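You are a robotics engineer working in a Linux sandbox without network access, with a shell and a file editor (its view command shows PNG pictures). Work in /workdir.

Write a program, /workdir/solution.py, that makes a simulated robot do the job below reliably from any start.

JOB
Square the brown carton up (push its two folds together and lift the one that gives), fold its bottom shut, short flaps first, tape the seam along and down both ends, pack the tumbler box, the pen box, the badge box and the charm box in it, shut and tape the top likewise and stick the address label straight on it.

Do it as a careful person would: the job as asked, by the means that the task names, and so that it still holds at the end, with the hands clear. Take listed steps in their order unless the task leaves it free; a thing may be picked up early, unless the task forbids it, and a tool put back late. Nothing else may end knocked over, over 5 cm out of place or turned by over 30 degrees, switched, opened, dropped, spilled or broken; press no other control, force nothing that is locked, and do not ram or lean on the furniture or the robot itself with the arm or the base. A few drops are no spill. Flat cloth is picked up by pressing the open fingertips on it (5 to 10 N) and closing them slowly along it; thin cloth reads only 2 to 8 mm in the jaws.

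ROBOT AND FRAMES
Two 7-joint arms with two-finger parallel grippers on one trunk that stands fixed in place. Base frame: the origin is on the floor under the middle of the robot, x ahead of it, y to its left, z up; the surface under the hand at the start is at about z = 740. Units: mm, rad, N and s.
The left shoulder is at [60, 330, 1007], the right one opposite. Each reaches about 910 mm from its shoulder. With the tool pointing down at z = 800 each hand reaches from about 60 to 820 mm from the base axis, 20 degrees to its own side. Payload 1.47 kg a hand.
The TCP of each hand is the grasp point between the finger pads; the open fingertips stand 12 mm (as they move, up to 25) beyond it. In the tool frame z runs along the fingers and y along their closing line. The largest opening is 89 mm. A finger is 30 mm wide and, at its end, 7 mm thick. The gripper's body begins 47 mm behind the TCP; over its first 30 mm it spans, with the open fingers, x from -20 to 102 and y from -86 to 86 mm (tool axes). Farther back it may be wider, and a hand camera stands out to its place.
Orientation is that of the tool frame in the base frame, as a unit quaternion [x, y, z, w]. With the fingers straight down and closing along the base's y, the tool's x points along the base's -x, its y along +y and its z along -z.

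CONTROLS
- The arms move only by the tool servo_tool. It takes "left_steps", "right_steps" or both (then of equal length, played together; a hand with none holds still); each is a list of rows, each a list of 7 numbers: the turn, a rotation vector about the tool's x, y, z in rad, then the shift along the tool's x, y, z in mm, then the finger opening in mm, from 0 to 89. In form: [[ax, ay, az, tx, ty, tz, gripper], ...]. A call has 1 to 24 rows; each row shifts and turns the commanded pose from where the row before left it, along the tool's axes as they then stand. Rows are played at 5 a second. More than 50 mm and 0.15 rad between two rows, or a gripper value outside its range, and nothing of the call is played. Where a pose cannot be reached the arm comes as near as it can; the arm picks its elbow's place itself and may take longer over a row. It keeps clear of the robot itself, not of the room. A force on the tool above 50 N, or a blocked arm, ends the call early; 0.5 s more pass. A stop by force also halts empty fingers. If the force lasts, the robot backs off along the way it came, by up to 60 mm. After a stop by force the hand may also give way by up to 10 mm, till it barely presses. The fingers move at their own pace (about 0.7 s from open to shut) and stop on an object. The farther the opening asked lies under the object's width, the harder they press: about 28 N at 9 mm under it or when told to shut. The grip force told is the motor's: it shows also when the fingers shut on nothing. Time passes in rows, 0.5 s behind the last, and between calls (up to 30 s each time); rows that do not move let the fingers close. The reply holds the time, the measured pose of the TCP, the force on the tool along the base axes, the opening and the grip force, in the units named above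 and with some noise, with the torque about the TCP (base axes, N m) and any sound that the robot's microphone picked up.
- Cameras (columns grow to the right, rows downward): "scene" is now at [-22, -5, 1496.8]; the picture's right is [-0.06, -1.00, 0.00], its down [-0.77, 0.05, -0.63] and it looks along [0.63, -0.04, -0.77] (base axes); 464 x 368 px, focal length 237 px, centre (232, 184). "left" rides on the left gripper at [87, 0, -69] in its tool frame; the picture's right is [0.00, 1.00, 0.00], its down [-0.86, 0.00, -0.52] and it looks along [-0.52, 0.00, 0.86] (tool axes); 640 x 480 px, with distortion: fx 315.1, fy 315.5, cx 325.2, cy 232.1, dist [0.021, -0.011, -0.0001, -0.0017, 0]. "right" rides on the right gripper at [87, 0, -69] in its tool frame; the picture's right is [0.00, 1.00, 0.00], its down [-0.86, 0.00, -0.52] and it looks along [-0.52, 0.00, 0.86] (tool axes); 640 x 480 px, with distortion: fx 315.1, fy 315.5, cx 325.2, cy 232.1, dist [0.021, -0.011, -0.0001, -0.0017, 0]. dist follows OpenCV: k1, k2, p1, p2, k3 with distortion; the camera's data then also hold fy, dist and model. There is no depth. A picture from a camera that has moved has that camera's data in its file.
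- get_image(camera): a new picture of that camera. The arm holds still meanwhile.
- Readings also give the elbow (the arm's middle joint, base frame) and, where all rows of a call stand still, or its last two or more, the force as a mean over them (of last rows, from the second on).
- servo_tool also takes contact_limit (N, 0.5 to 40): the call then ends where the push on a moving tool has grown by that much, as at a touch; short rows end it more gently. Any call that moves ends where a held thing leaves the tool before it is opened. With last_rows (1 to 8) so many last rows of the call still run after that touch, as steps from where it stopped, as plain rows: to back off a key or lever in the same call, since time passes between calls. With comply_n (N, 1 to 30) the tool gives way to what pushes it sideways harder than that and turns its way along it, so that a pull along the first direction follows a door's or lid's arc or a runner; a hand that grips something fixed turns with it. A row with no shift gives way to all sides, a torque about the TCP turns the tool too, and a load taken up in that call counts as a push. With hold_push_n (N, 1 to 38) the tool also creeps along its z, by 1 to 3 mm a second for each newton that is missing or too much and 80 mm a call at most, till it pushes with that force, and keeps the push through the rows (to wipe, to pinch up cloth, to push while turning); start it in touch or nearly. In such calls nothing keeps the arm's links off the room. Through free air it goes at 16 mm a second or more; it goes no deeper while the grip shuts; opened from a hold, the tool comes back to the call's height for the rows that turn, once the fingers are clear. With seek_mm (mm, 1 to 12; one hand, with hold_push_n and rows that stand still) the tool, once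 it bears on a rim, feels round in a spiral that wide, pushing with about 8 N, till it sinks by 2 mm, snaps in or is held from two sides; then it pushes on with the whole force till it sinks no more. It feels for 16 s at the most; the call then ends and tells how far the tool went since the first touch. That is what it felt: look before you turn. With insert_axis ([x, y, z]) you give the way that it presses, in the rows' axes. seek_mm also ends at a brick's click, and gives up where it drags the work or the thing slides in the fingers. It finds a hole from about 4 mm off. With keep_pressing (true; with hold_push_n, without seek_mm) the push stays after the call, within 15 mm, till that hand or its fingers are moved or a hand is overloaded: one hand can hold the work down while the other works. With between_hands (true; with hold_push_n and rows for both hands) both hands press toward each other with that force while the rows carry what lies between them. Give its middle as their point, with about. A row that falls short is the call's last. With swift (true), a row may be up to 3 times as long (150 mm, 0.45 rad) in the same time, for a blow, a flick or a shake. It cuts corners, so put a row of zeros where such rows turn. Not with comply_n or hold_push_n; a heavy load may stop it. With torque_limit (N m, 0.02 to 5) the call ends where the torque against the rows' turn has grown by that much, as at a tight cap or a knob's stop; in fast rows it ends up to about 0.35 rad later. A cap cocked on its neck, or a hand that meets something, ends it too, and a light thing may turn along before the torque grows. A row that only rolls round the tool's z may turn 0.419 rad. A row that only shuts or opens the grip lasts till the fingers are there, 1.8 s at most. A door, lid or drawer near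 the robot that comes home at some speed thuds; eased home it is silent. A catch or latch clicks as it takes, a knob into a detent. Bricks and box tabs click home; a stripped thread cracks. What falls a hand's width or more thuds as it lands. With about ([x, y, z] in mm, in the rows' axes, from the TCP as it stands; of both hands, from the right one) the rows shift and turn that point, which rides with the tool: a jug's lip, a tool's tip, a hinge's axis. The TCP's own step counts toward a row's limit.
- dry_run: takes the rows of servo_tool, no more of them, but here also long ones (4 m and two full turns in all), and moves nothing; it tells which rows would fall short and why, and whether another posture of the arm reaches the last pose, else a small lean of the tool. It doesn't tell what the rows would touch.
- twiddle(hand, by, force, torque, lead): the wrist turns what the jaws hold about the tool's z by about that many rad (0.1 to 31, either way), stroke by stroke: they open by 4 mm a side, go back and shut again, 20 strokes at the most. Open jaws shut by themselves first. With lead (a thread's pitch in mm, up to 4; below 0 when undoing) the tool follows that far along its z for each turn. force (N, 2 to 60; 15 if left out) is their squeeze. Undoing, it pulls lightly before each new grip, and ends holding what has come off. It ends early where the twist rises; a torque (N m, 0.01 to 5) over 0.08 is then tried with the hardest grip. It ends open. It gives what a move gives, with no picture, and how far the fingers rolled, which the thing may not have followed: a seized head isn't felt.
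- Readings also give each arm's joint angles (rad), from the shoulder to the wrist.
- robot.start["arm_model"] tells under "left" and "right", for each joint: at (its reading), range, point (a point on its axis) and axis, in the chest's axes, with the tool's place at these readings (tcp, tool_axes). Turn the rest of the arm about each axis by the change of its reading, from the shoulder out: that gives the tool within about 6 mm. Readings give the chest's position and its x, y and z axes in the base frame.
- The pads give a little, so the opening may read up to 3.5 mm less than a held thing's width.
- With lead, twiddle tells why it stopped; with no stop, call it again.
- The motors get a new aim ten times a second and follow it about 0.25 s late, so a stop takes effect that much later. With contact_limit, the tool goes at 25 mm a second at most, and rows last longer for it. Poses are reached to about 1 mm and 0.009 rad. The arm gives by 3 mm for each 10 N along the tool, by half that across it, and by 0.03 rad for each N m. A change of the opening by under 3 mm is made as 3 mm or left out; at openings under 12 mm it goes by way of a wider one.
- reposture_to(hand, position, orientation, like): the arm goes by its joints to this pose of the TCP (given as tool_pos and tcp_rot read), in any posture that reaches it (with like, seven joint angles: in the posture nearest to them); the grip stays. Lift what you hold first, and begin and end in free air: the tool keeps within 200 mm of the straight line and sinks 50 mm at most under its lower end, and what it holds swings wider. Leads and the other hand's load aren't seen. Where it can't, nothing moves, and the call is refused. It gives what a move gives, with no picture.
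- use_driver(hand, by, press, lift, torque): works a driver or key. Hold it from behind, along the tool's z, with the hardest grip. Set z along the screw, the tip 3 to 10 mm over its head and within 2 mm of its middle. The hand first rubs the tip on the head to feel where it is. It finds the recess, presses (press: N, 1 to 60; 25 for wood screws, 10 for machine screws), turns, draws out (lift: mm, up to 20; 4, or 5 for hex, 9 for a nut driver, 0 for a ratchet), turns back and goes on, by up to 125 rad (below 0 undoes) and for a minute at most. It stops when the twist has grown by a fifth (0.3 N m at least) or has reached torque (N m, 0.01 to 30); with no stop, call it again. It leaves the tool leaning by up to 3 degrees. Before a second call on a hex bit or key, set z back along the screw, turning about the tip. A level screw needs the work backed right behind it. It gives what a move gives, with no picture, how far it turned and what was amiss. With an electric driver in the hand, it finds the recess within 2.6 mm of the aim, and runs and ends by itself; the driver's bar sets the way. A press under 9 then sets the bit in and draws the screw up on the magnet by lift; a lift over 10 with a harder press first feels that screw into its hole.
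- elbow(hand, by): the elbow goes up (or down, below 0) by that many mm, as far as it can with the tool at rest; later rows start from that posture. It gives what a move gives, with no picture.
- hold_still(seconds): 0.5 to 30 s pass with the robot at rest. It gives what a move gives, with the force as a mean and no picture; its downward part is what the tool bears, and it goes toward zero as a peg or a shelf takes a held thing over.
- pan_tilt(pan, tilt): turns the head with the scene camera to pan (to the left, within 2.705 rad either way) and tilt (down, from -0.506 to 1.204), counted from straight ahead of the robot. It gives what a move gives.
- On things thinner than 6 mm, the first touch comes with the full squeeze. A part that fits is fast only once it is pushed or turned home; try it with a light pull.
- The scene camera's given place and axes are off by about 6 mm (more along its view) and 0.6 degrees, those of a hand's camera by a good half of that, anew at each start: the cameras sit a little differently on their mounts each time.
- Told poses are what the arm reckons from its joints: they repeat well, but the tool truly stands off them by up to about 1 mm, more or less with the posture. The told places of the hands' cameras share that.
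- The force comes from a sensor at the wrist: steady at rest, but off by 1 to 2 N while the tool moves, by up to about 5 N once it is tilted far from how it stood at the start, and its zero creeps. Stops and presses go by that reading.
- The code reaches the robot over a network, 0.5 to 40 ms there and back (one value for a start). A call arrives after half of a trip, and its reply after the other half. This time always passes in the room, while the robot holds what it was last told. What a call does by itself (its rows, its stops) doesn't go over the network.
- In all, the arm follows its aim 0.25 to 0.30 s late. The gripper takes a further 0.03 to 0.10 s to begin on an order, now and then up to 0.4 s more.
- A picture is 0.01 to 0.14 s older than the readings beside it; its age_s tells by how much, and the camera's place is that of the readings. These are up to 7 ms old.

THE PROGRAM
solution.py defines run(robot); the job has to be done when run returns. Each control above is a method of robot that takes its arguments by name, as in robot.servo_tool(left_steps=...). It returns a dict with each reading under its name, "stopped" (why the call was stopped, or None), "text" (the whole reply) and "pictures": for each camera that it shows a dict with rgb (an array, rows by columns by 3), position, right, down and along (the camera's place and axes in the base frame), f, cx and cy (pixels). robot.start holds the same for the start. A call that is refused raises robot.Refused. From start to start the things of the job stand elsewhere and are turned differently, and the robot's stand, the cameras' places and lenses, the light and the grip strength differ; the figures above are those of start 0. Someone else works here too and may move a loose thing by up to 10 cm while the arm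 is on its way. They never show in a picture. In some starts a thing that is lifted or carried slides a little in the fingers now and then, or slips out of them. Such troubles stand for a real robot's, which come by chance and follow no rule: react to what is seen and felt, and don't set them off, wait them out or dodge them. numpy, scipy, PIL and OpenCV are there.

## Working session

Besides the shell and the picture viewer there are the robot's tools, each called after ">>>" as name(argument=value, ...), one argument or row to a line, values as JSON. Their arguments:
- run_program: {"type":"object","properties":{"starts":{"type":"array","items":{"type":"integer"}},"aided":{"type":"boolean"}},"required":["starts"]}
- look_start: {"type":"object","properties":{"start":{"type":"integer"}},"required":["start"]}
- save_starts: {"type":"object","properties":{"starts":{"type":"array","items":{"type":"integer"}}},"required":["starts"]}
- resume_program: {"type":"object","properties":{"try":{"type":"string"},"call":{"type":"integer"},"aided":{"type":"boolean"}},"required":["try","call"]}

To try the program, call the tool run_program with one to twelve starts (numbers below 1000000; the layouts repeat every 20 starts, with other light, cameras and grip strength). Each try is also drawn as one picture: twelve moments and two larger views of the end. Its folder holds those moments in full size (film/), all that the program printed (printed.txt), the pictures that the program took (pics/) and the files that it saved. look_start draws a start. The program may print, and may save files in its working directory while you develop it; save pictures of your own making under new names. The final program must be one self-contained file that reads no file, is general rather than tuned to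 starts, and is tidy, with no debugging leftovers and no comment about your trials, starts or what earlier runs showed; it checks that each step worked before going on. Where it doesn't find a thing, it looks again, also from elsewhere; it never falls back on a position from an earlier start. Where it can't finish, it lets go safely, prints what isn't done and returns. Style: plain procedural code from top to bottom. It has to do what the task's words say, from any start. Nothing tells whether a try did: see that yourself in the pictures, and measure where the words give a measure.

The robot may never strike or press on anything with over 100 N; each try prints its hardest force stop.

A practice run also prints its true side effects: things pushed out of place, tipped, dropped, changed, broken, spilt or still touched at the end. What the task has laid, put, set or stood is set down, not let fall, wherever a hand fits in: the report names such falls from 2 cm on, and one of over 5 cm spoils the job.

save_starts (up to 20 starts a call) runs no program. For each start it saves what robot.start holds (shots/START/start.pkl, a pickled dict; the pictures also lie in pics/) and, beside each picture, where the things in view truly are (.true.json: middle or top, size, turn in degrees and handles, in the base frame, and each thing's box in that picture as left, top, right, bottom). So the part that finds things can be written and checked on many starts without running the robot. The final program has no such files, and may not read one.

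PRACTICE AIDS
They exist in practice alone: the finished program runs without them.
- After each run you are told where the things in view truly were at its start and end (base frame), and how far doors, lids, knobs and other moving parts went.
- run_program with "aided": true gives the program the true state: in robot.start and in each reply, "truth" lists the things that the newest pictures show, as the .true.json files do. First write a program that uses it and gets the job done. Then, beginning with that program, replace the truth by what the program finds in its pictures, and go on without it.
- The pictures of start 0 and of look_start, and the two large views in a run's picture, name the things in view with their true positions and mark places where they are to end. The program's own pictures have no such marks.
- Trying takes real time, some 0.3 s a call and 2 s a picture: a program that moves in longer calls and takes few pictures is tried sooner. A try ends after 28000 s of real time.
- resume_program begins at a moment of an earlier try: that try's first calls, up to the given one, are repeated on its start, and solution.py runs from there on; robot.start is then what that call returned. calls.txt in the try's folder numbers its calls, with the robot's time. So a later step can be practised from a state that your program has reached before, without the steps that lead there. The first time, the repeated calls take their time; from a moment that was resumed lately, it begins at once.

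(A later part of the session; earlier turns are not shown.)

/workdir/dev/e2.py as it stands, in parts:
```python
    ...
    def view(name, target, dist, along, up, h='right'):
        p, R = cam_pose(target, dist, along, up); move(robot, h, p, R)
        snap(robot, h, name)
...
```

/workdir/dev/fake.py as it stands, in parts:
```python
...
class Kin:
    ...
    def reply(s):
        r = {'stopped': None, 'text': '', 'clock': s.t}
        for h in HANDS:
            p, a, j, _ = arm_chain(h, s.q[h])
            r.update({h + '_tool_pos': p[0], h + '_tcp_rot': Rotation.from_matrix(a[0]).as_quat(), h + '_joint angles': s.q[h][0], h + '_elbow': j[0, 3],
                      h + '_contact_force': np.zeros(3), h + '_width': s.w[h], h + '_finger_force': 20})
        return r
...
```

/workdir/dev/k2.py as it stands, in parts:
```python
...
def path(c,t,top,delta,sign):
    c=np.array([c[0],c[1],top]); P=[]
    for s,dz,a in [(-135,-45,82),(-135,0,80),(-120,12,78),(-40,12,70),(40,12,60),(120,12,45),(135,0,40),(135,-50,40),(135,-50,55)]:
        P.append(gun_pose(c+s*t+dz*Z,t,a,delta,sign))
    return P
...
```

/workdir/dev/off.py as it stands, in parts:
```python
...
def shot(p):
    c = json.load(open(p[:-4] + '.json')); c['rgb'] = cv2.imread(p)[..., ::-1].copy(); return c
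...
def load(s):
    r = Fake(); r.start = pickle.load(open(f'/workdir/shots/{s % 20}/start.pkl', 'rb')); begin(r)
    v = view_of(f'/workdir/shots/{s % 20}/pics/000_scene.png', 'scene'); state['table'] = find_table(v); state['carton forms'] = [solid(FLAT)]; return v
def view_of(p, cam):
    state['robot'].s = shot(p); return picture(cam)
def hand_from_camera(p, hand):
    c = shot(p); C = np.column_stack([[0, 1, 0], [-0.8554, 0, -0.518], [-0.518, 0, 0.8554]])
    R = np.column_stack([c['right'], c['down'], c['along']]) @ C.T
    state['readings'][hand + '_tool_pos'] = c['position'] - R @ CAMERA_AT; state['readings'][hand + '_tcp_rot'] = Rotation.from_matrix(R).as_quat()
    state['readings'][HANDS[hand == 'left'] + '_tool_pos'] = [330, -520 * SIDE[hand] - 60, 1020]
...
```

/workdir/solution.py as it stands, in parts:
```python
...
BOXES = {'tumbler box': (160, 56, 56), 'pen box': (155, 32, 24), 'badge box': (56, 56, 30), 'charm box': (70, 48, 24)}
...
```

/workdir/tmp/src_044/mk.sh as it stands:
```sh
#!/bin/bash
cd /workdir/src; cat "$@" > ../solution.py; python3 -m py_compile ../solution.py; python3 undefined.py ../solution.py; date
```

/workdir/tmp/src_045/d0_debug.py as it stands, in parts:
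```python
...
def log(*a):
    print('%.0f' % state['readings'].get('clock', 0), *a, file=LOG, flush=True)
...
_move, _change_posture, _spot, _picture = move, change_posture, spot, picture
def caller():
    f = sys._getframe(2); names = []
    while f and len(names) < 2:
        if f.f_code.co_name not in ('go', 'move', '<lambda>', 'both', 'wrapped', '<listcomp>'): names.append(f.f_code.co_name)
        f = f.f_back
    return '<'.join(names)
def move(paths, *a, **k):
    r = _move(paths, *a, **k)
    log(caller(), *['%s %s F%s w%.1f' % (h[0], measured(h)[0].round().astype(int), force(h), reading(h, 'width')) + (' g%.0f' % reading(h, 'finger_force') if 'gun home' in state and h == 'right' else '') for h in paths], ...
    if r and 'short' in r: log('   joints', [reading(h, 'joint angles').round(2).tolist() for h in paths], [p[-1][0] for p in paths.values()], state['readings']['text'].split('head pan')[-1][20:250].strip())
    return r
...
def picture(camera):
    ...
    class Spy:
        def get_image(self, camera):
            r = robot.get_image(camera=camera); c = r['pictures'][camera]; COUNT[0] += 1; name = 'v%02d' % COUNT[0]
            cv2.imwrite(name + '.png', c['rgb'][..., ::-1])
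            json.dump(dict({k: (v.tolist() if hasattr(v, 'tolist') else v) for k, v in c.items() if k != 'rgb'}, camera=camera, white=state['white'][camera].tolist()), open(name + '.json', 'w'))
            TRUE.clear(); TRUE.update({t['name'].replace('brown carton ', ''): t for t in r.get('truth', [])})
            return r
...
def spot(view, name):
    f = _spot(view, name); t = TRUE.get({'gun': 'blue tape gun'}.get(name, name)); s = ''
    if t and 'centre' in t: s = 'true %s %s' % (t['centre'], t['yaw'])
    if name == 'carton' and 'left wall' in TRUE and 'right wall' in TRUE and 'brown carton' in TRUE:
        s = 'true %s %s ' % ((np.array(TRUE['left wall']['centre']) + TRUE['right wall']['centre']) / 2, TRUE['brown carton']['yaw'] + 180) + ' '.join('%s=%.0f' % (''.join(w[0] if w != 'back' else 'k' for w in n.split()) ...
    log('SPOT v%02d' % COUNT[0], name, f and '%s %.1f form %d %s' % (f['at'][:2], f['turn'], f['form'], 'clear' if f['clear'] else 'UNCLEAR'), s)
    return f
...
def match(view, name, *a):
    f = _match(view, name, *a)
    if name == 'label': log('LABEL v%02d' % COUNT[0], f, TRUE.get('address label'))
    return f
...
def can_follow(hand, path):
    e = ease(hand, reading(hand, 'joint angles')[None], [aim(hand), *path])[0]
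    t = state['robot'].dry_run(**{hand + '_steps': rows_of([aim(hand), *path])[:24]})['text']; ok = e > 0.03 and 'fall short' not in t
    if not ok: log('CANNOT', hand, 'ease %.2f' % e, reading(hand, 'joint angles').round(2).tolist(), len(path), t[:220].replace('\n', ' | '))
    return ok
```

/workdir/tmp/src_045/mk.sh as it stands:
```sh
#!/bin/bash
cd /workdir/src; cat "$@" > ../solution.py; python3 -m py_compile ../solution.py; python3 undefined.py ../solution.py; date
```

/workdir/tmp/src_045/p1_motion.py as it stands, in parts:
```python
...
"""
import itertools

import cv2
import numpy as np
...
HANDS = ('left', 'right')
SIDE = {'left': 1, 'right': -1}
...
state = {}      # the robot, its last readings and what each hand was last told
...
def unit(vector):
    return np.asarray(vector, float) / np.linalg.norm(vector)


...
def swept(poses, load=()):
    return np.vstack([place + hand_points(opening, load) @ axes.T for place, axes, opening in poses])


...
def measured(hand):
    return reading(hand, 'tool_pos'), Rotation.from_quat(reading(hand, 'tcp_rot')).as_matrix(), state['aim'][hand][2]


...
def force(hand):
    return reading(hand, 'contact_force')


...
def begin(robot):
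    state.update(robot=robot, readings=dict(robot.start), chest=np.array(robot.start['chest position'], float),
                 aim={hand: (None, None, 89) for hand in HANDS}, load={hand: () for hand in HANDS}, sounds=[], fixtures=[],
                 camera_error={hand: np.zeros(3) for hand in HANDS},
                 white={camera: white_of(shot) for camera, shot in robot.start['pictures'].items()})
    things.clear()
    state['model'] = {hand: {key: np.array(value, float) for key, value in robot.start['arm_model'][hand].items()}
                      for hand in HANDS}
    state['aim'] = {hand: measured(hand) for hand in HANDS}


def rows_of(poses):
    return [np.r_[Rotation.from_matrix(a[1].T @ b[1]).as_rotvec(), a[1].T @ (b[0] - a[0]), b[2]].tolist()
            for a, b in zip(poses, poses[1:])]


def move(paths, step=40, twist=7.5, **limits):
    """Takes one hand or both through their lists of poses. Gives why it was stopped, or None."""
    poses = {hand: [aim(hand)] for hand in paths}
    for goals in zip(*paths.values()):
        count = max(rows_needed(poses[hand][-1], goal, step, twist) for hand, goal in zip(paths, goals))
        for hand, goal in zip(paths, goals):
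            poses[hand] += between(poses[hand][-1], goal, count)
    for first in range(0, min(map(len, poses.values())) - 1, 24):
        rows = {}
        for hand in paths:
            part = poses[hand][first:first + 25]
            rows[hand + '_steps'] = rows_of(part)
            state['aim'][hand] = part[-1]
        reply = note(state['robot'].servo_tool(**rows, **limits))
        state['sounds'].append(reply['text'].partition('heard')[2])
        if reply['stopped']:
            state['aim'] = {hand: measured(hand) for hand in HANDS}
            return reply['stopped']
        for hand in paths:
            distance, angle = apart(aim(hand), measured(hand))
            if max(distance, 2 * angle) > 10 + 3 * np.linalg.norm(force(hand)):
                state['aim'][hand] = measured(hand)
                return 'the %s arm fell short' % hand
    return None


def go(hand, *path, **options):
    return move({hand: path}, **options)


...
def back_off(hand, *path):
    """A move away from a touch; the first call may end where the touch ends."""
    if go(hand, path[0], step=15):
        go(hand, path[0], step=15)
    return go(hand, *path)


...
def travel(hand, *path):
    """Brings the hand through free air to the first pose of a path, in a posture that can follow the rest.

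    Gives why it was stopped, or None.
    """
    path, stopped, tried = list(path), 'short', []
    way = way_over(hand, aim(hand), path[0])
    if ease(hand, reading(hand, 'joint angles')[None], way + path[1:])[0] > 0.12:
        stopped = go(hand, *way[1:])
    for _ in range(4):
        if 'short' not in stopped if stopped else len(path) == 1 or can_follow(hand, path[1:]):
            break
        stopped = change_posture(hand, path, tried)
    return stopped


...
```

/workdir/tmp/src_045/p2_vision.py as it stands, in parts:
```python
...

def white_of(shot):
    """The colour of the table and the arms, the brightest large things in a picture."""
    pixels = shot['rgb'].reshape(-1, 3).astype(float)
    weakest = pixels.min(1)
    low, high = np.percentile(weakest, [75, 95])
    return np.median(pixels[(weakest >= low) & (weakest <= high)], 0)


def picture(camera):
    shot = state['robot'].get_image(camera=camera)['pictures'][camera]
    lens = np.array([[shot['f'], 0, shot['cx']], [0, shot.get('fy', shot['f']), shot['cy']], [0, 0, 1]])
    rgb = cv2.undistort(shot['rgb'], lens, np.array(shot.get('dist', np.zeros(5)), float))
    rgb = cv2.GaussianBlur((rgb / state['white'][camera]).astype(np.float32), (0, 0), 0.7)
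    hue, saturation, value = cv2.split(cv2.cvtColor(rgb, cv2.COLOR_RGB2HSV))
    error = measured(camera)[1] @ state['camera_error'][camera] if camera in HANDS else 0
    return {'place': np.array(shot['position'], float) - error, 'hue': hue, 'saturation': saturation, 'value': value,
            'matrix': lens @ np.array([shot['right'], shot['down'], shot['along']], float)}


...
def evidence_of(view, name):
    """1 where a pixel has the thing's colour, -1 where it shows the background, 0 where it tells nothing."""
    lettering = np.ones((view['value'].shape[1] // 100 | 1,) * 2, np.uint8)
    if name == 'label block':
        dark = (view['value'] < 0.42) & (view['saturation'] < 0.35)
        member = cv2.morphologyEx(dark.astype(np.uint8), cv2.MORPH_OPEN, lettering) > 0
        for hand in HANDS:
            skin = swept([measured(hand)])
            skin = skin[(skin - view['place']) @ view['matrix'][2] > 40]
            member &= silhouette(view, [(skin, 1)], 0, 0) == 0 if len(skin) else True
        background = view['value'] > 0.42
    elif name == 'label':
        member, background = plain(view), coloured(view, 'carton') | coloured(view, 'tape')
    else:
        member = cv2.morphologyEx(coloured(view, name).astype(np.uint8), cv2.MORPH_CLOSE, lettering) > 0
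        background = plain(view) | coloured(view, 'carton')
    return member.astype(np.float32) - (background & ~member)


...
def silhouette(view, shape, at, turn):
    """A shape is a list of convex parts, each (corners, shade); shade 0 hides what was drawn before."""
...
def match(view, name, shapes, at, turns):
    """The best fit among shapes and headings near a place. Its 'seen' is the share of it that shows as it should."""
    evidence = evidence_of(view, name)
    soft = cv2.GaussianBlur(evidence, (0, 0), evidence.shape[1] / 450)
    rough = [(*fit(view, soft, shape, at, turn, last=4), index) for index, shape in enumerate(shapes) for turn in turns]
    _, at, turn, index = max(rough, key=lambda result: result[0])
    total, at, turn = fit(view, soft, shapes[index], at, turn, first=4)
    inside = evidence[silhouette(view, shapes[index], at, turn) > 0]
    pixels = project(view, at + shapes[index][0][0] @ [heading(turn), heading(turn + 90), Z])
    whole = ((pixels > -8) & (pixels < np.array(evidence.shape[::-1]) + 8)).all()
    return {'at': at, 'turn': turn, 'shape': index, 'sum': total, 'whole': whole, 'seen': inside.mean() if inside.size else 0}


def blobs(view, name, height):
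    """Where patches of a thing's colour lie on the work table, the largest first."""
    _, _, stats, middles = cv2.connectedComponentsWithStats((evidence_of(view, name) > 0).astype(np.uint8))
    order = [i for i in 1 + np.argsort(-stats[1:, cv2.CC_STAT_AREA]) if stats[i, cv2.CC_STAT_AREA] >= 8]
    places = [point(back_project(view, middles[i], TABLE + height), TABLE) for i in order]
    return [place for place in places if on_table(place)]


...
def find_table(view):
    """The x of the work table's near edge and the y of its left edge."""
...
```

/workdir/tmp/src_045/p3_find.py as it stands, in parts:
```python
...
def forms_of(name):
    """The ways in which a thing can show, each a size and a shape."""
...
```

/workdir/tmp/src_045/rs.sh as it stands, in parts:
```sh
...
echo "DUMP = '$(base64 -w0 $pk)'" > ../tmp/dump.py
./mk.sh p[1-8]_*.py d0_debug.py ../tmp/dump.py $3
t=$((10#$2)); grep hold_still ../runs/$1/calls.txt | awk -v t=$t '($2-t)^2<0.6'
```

View /workdir/runs/045_start33/film.png

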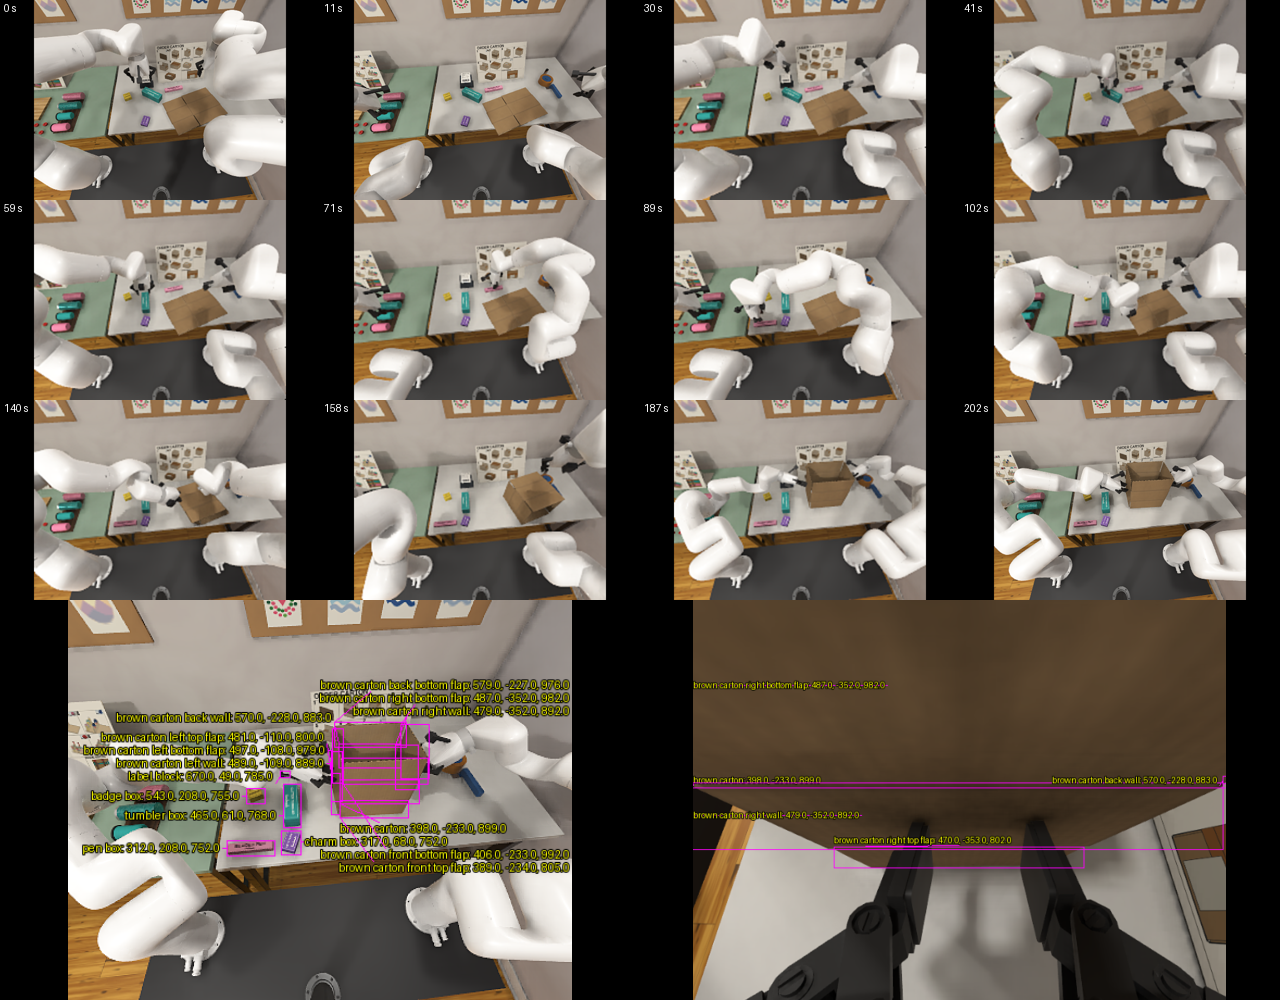

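```bash
cd /workdir/src; python3 - <<'E'
import re
def sub(f, a, b, n=1):
    s = open(f).read(); assert s.count(a) == n, (f, a, s.count(a)); open(f, 'w').write(s.replace(a, b))
sub('p1_motion.py', "import itertools\n", "import itertools\nimport re\n")
sub('p1_motion.py', """                 camera_error={hand: np.zeros(3) for hand in HANDS},
                 white={camera: white_of(shot) for camera, shot in robot.start['pictures'].items()})
""", """                 camera_error={hand: np.zeros(3) for hand in HANDS}, tints={camera: [] for camera in (*HANDS, 'scene')})
""")
sub('p1_motion.py', '''def move(paths, step=40, twist=7.5, **limits):
    """Takes one hand or both through their lists of poses. Gives why it was stopped, or None."""
''', '''def move(paths, step=40, twist=7.5, resumes=4, **limits):
    """Takes one hand or both through their lists of poses. Gives why it was stopped, or None.

    The robot also stops where open fingertips lose touch with a thing; then the move goes on.
    """
''')
sub('p1_motion.py', """            state['aim'] = {hand: measured(hand) for hand in HANDS}
            return reply['stopped']
""", """            state['aim'] = {hand: measured(hand) for hand in HANDS}
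            lost = re.search(r'row (\\d+) \\((\\w+) hand\\): the held thing left', reply['stopped'])
            if lost and resumes and not len(state['load'][lost[2]]):
                return move({hand: poses[hand][first + int(lost[1]):] for hand in paths}, step, twist, resumes - 1, **limits)
            return reply['stopped']
""")
sub('p1_motion.py', '''    """A move away from a touch; the first call may end where the touch ends."""
    if go(hand, path[0], step=15):
        go(hand, path[0], step=15)
    return go(hand, *path)
''', '''    """A move away from a touch, slow at first."""
    stopped = go(hand, path[0], step=15)
    return go(hand, *path) if stopped or path[1:] else None
''')
sub('p1_motion.py', '''        if 'short' not in stopped if stopped else len(path) == 1 or can_follow(hand, path[1:]):
            break
''', '''        arrived = not stopped and (len(path) == 1 or can_follow(hand, path[1:]))
        blocked = stopped and 'short' not in stopped
        if arrived or blocked:
            break
''')
sub('p2_vision.py', '''def white_of(shot):
    """The colour of the table and the arms, the brightest large things in a picture."""
    pixels = shot['rgb'].reshape(-1, 3).astype(float)
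    weakest = pixels.min(1)
    low, high = np.percentile(weakest, [75, 95])
    return np.median(pixels[(weakest >= low) & (weakest <= high)], 0)
''', '''def white_of(camera, rgb):
    """The colour of the table, the brightest large thing in view; its tint is that of most of the camera's pictures."""
    pixels = rgb.reshape(-1, 3).astype(float)
    weakest = pixels.min(1)
    low, high = np.percentile(weakest, [75, 95])
    white = np.median(pixels[(weakest >= low) & (weakest <= high)], 0)
    state['tints'][camera].append(unit(white))
    return np.median(state['tints'][camera], 0) * np.linalg.norm(white)
''')
sub('p2_vision.py', "(rgb / state['white'][camera])", "(rgb / white_of(camera, shot['rgb']))")
sub('p2_vision.py', '''        dark = (view['value'] < 0.42) & (view['saturation'] < 0.35)
        member = cv2.morphologyEx(dark.astype(np.uint8), cv2.MORPH_OPEN, lettering) > 0
        for hand in HANDS:
            skin = swept([measured(hand)])
            skin = skin[(skin - view['place']) @ view['matrix'][2] > 40]
            member &= silhouette(view, [(skin, 1)], 0, 0) == 0 if len(skin) else True
        background = view['value'] > 0.42
    elif name == 'label':
''', '''        dark = ((view['value'] < 0.48) & (view['saturation'] < 0.35)).astype(np.uint8)
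        for hand in HANDS:
            skin = swept([measured(hand)])
            skin = skin[(skin - view['place']) @ view['matrix'][2] > 40]
            dark[silhouette(view, [(skin, 1)] if len(skin) else [], 0, 0) > 0] = 0
        return (dark + cv2.morphologyEx(dark, cv2.MORPH_OPEN, lettering)) / np.float32(2) - (view['value'] > 0.48)
    if name == 'label':
''')
sub('p2_vision.py', "(evidence_of(view, name) > 0).astype", "(evidence_of(view, name) > 0.5).astype")
sub('d0_debug.py', ", camera=camera, white=state['white'][camera].tolist())", ", camera=camera)")
sub('d0_debug.py', """    r = _move(paths, *a, **k)
    log(caller(),""", """    if len(a) > 2: log('RESUMED', state['readings']['stopped'][:70], *[force(h) for h in paths])
    r = _move(paths, *a, **k)
    log(caller(),""")
E
cd ../dev; cat > g9.py <<'E'
# replays every logged SPOT of the given runs with the present vision code
exec(open('off.py').read())
import re
for d in sys.argv[1:]:
    s=int(d.split('start')[1]); load(s); state['tints']={c:[] for c in state['tints']}; views={}
    L=open(d+'/log.txt').read()
    for p in sorted(glob.glob(d+'/v[0-9]*.png'),key=lambda p:int(p.split('/v')[-1][:-4])):
        c=shot(p); vn=p.split('/')[-1][:-4]
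        if c['camera'] in HANDS: hand_from_camera(p,c['camera'])
        else:
            for h in HANDS: state['readings'][h+'_tool_pos']=[330,520*SIDE[h]-60,1020]
        v=view_of(p,c['camera'])
        if vn=='v01': state['table']=find_table(v)
        for name,rest in re.findall(r'SPOT %s (gun|label block|\w+ box) (.*)'%vn,L):
            f=spot(v,name); m=re.match(r'\[\s*(\S+)\s+(\S+)\s*\] (\S+) form (\d) (\w+)',rest)
            old=m and (np.array([float(m[1]),float(m[2])]),float(m[3]),int(m[4]),m[5]=='clear')
            same=(not f and not old) or (f and old and np.linalg.norm(f['at'][:2]-old[0])<7 and f['form']==old[2] and f['clear']==old[3])
            if not same: print(d[8:],vn,c['camera'],name,'old',rest[:90],'| new',f and (f['at'][:2],round(f['turn'],1),f['form'],f['clear']))
E
nproc; ls -d ../runs/04[4-5]_* ../runs/038_* | xargs -P 4 -n 1 python3 g9.py 2>&1 | sort | cut -c1-220
```

```text
2
038_start1 v05 left badge box old None true [719.0, -64.0, 755.0] 0.0 | new (array([720.8, -66.1]), np.float64(0.0), 0, np.True_)
038_start1 v06 left badge box old None true [719.0, -64.0, 755.0] 0.0 | new (array([720.9, -63.7]), np.float64(-0.7), 0, np.True_)
038_start1 v08 left badge box old None true [719.0, -64.0, 755.0] 0.0 | new (array([720.4, -64. ]), np.float64(-0.6), 0, np.True_)
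038_start1 v09 left badge box old None true [719.0, -64.0, 755.0] 0.0 | new (array([720.1, -66.6]), np.float64(-0.7), 0, np.True_)
038_start1 v13 left pen box old [587.    7.5] 187.5 form 0 clear true [584.0, 7.0, 752.0] -172.0 | new (array([586. ,   7.4]), np.float64(187.5), 0, np.False_)
038_start14 v05 left badge box old [480.1  46.3] 113.5 form 1 clear true [474.0, 50.0, 755.0] 110.0 | new (array([474.3,  45.9]), np.float64(21.1), 0, np.True_)
038_start4 v01 scene pen box old [481.8 -44.9] 186.5 form 1 clear true [490.0, -43.0, 752.0] -174.0 | new (array([481.7, -45.7]), np.float64(5.2), 0, np.True_)
038_start5 v01 scene label block old [574.6 184.2] 14.0 form 0 UNCLEAR true [571.0, 189.0, 785.0] -78.0 | new (array([572.6, 183. ]), np.float64(13.4), 0, np.True_)
038_start5 v07 scene label block old [574.6 184.2] 14.0 form 0 UNCLEAR true [571.0, 189.0, 785.0] -78.0 | new (array([572.1, 183.2]), np.float64(13.2), 0, np.True_)
038_start5 v15 right label block old [676.4 -43.3] 88.5 form 0 UNCLEAR true [571.0, 189.0, 785.0] -78.0 | new (array([668.9, -42.7]), np.float64(88.5), 0, np.False_)
044_start10 v14 right gun old [ 584.7 -533.3] 21.3 form 0 clear  | new (array([ 588.9, -527.5]), np.float64(21.4), 0, np.True_)
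044_start10 v15 right gun old [ 579.9 -533.5] 21.3 form 0 UNCLEAR true [582.0, -530.0, 769.0] 20.0 | new (array([ 579.4, -541.7]), np.float64(20.8), 0, np.False_)
044_start10 v16 right gun old [ 589.3 -533. ] 22.3 form 0 clear true [588.0, -530.0, 769.0] 21.0 | new (array([ 594.7, -527.2]), np.float64(22.5), 0, np.True_)
044_start10 v23 right tumbler box old [498.9  -4. ] 29.7 form 0 clear true [498.0, -1.0, 768.0] -150.0 | new (array([497.2,   3.2]), np.float64(29.7), 0, np.True_)
044_start10 v29 right badge box old [475.8 164.3] 29.1 form 0 clear true [476.0, 167.0, 755.0] 29.0 | new (array([483.4, 165.1]), np.float64(29.1), 0, np.True_)
044_start10 v31 right charm box old [409.1 254.5] -17.8 form 0 clear true [406.0, 255.0, 752.0] 162.0 | new (array([404.3, 248.8]), np.float64(-17.8), 0, np.True_)
044_start10 v35 right gun old [ 590.2 -533.4] 22.5 form 0 clear  | new (array([ 594.8, -527.4]), np.float64(22.3), 0, np.True_)
044_start10 v36 right gun old [ 585.6 -533.4] 382.5 form 0 UNCLEAR  | new (array([ 585.1, -541.3]), np.float64(382.3), 0, np.False_)
044_start10 v41 left label block old [ 551.6 -209.8] 29.3 form 0 UNCLEAR true [740.0, 105.0, 785.0] -107.0 | new (array([738.6, 108.4]), np.float64(162.7), 0, np.True_)
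044_start11 v01 scene gun old [ 428.5 -590.6] 10.1 form 0 UNCLEAR true [424.0, -591.0, 769.0] 10.0 | new (array([ 431.2, -591.3]), np.float64(9.3), 0, np.True_)
045_start27 v04 left label block old [748.7  72.3] -0.2 form 0 UNCLEAR true [750.0, 75.0, 785.0] -90.0 | new (array([748.1,  72.5]), np.float64(180.0), 0, np.True_)
045_start27 v07 left charm box old [735.8 -49.1] 38.9 form 0 clear true [739.0, -48.0, 752.0] -139.0 | new (array([733.1, -50.1]), np.float64(-6.0), 1, np.False_)
045_start27 v07 left pen box old [563.9  20.7] -1.0 form 0 clear true [565.0, 22.0, 752.0] -1.0 | new (array([561.8,  25.7]), np.float64(-1.4), 1, np.True_)
045_start33 v01 scene badge box old [536.5 188.9] 106.3 form 1 clear true [543.0, 208.0, 755.0] 110.0 | new (array([547.8, 193.4]), np.float64(19.0), 0, np.True_)
045_start33 v01 scene pen box old [ 590.4 -193.2] 97.7 form 0 clear true [588.0, -178.0, 752.0] -82.0 | new (array([ 586.8, -192. ]), np.float64(98.5), 1, np.True_)
045_start36 v05 left pen box old [438.3  15. ] 86.7 form 0 clear true [436.0, 18.0, 752.0] -93.0 | new (array([440.4,  13.1]), np.float64(87.0), 1, np.True_)
045_start37 v04 left label block old None true [700.0, 25.0, 785.0] -90.0 | new (array([700. ,  20.4]), np.float64(179.8), 0, np.True_)
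045_start37 v05 scene label block old [698.4  35.3] 2.0 form 0 UNCLEAR true [700.0, 25.0, 785.0] -90.0 | new (array([700.5,  36.2]), np.float64(-0.6), 0, np.True_)
045_start37 v06 left label block old None true [700.0, 25.0, 785.0] -90.0 | new (array([700.3,  21. ]), np.float64(0.2), 0, np.True_)
045_start37 v07 left label block old [701.1  20.5] 1.2 form 0 UNCLEAR true [700.0, 25.0, 785.0] -90.0 | new (array([700.3,  20. ]), np.float64(-0.0), 0, np.True_)
045_start37 v08 left label block old None true [700.0, 25.0, 785.0] -90.0 | new (array([700.2,  20.9]), np.float64(0.0), 0, np.True_)
045_start37 v10 left label block old None true [700.0, 25.0, 785.0] -90.0 | new (array([699.9,  20.7]), np.float64(180.2), 0, np.True_)
045_start37 v12 left label block old [700.4  21.3] -0.5 form 0 UNCLEAR true [700.0, 25.0, 785.0] -90.0 | new (array([699.9,  20.3]), np.float64(0.0), 0, np.True_)
045_start37 v13 left label block old [700.8  21.5] 179.6 form 0 UNCLEAR true [700.0, 25.0, 785.0] -90.0 | new (array([701.6,  22.2]), np.float64(179.8), 0, np.True_)
045_start37 v14 left label block old [695.1  27.8] 173.2 form 0 UNCLEAR true [700.0, 25.0, 785.0] -90.0 | new (array([698.9,  22. ]), np.float64(178.8), 0, np.True_)
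045_start37 v17 left label block old None true [700.0, 25.0, 785.0] -90.0 | new (array([701.2,  22.2]), np.float64(-0.2), 0, np.True_)
045_start37 v18 right label block old [ 769.3 -260.2] 80.2 form 0 UNCLEAR true [700.0, 25.0, 785.0] -90.0 | new (array([ 747.4, -256.4]), np.float64(80.2), 0, np.False_)
045_start37 v19 right label block old [699.8  21.1] 181.3 form 0 UNCLEAR true [700.0, 25.0, 785.0] -90.0 | new (array([698.8,  29.7]), np.float64(3.0), 0, np.False_)
045_start37 v20 left label block old [702.2  21.5] 179.6 form 0 UNCLEAR true [700.0, 25.0, 785.0] -90.0 | new (array([702.2,  21.5]), np.float64(-1.0), 0, np.True_)
045_start37 v21 left label block old [698.7  30.6] 179.6 form 0 UNCLEAR true [700.0, 25.0, 785.0] -90.0 | new (array([699.6,  22.8]), np.float64(179.2), 0, np.True_)
045_start37 v22 right label block old [ 704.7 -328.1] 53.1 form 0 UNCLEAR true [700.0, 25.0, 785.0] -90.0 | new (array([ 785.2, -388.4]), np.float64(53.5), 0, np.False_)
045_start37 v24 left label block old [701.3  20.4] -0.4 form 0 UNCLEAR true [700.0, 25.0, 785.0] -90.0 | new (array([700.9,  21.3]), np.float64(-1.2), 0, np.True_)
045_start37 v25 left label block old [693.9  29.5] 173.1 form 0 UNCLEAR true [700.0, 25.0, 785.0] -90.0 | new (array([698.7,  22.5]), np.float64(180.0), 0, np.True_)
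045_start38 v01 scene pen box old [532.9  57.7] 181.0 form 0 clear true [529.0, 57.0, 752.0] 1.0 | new (array([532.7,  57.8]), np.float64(-0.4), 1, np.True_)
045_start38 v04 left label block old [854.8 121.3] -2.9 form 0 UNCLEAR true [856.0, 118.0, 785.0] -93.0 | new (array([854.9, 121.3]), np.float64(177.2), 0, np.True_)
```

```bash
cd /workdir/dev; cat > g10.py <<'E'
exec(open('off.py').read())
import re
for d in sys.argv[1:]:
    s=int(d.split('start')[1]); load(s); state['tints']={c:[] for c in state['tints']}; views={}
    L=open(d+'/log.txt').read(); out=[]
    for p in sorted(glob.glob(d+'/v[0-9]*.png'),key=lambda p:int(p.split('/v')[-1][:-4])):
        c=shot(p); vn=p.split('/')[-1][:-4]
        v=view_of(p,c['camera'])
        if vn=='v01': state['table']=find_table(v)
        if c['camera']=='scene': continue
        for name,rest in re.findall(r'SPOT %s (\w+ box) (.*)'%vn,L):
            sizes,shapes=zip(*forms_of(name)); pl=blobs(v,name,sizes[0][2]/2)[:1]
            if not pl: continue
            ms=[match(v,name,[sh],pl[0],range(0,180,45)) for sh in shapes]
            if ms[0]['whole']: out.append('%s%s %.2f/%.2f'%(name[0],vn[1:],max(m['sum'] for m in ms[1:])/ms[0]['sum'],ms[0]['seen']))
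    print(d[8:],' '.join(sorted(out)))
E
ls -d ../runs/04[4-5]_* ../runs/038_* | xargs -P 2 -n 1 python3 g10.py 2>&1 | sort | cut -c1-420
```

```text
038_start1 b05 0.82/0.92 b06 0.63/0.98 b08 0.62/0.97 b09 0.94/0.95 b11 0.89/0.91 b12 0.64/0.94 c12 0.86/0.87 p05 0.92/0.98 p14 0.83/0.99 t05 0.54/0.94
038_start12 b05 0.74/0.91 b60 0.88/0.93 c05 0.88/0.94 c06 0.75/0.94 c07 0.59/0.96 c62 0.70/0.93 p05 0.87/0.95 p58 0.80/0.96 t05 0.49/0.89 t54 -0.05/0.87 t55 0.39/0.96 t56 0.38/0.88
038_start14 b05 0.93/0.91 b39 0.91/0.90 b42 0.63/0.94 b43 0.88/0.89 c05 0.74/0.95 c45 0.61/0.98 c46 0.60/0.96 c47 0.83/0.84 p05 0.93/0.97 p06 0.81/0.99 p07 0.83/0.99 p37 0.84/0.90 t05 0.42/0.94 t30 0.16/0.93 t31 0.47/0.94 t32 0.38/0.95 t33 -0.02/0.92 t34 0.37/0.93 t35 0.48/0.82
038_start4 b05 0.76/0.90 c05 0.59/0.96 p05 0.92/0.90 t05 0.67/0.91
038_start5 
038_start9 b05 0.92/0.86 p05 0.89/0.92 t05 0.61/0.74
044_start10 b05 0.75/0.92 b29 0.90/0.96 c05 0.82/0.97 c31 0.76/0.99 p05 0.96/0.96 p06 0.81/0.99 p07 0.83/1.00 p26 0.82/1.00 p27 0.81/0.99 t05 0.39/0.93 t21 -0.21/0.94 t22 0.38/0.96 t23 -0.06/0.93
044_start11 b05 0.81/0.91 b27 0.82/0.94 b28 0.64/0.94 b29 0.89/0.94 c05 0.85/0.88 c31 0.75/0.94 p05 0.85/0.98 p24 0.82/0.98 p25 0.80/0.99 t05 0.44/0.86 t19 -0.11/0.86 t20 0.37/0.89 t21 0.21/0.95
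045_start26 b05 0.80/0.87 c05 0.84/0.90 p05 0.93/0.91 p06 0.83/0.91 p07 0.83/0.96 t05 0.44/0.91
045_start27 b07 0.93/0.88 p07 1.00/0.88 t06 0.67/0.58 t07 0.37/0.88
045_start33 b05 0.85/0.89 c05 0.86/0.87 p05 0.83/0.96 p08 0.79/0.98 p09 0.92/0.93 t05 0.39/0.92 t06 -0.31/0.85 t07 0.38/0.92
045_start35 b05 0.84/0.90 c05 0.60/0.96 p05 0.93/0.94 t05 0.62/0.78
045_start36 b05 0.79/0.87 b06 0.82/0.91 b07 0.64/0.91 c05 0.79/0.89 p05 1.01/0.85 t05 0.39/0.79
045_start37 
045_start38 b06 0.82/0.91 c06 0.65/0.94 p06 0.93/0.92 p07 0.81/0.98 p08 0.84/0.98 t06 0.50/0.90
045_start39 b05 0.83/0.87 c05 0.94/0.88 p05 0.93/0.94 t05 0.64/0.94
```

```bash
cd /workdir/src; python3 - <<'E'
def sub(f, a, b, n=1):
    s = open(f).read(); assert s.count(a) == n, (f, a, s.count(a)); open(f, 'w').write(s.replace(a, b))
sub('p2_vision.py', """    _, at, turn, index = max(rough, key=lambda result: result[0])
""", """    tipped_odds = 0.88 if name in BOXES else 1
    _, at, turn, index = max(rough, key=lambda result: result[0] * (tipped_odds if result[3] else 1))
""")
E
cat ../dev/all.sh; cd ../dev; python3 fake.py 3 17 2>&1 | cut -c1-400; cd ../src; ./mk.sh p[1-8]_*.py d0_debug.py; python3 -c "import ast;ast.parse(open('../solution.py').read())"
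```

```text
#!/bin/bash
cd /workdir/dev; export OMP_NUM_THREADS=1; (python3 fake.py 0 1 2 3 4 5 6 7 8 9 > ../tmp/f0.txt 2>&1 &  python3 fake.py 10 11 12 13 14 15 16 17 18 19 > ../tmp/f1.txt 2>&1; wait); cat ../tmp/f0.txt ../tmp/f1.txt | sed 's/The carton is packed, taped and labelled./OK/; s/Not done.*//; s/the \(left\|right\) arm/\1/g; s/change_posture/cp/g' | grep -v "^   sim" | cut -c1-400
3: Pr drag Pl Pr Pl Pr Pl Pr Pr Pr Pl l:tum Pl Pl r:tum l:pen Pl r:pen r:bad r:cha Pr r:cha Pl Pr Pr Pr Pl Pl The carton is packed, taped and labelled.
   sim 901 cpu 24
17: [change_posture<change_posture<travel: the left arm fell short] Pl Pl Pr Pr Pr Pl Pr Pr Pr Pl r:tum r:pen r:bad l:cha r:cha Pl Pl Pr Pr Pr Pl Pl Pl The carton is packed, taped and labelled.
   sim 808 cpu 14
undefined Spy line 1759
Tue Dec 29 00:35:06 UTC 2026
```

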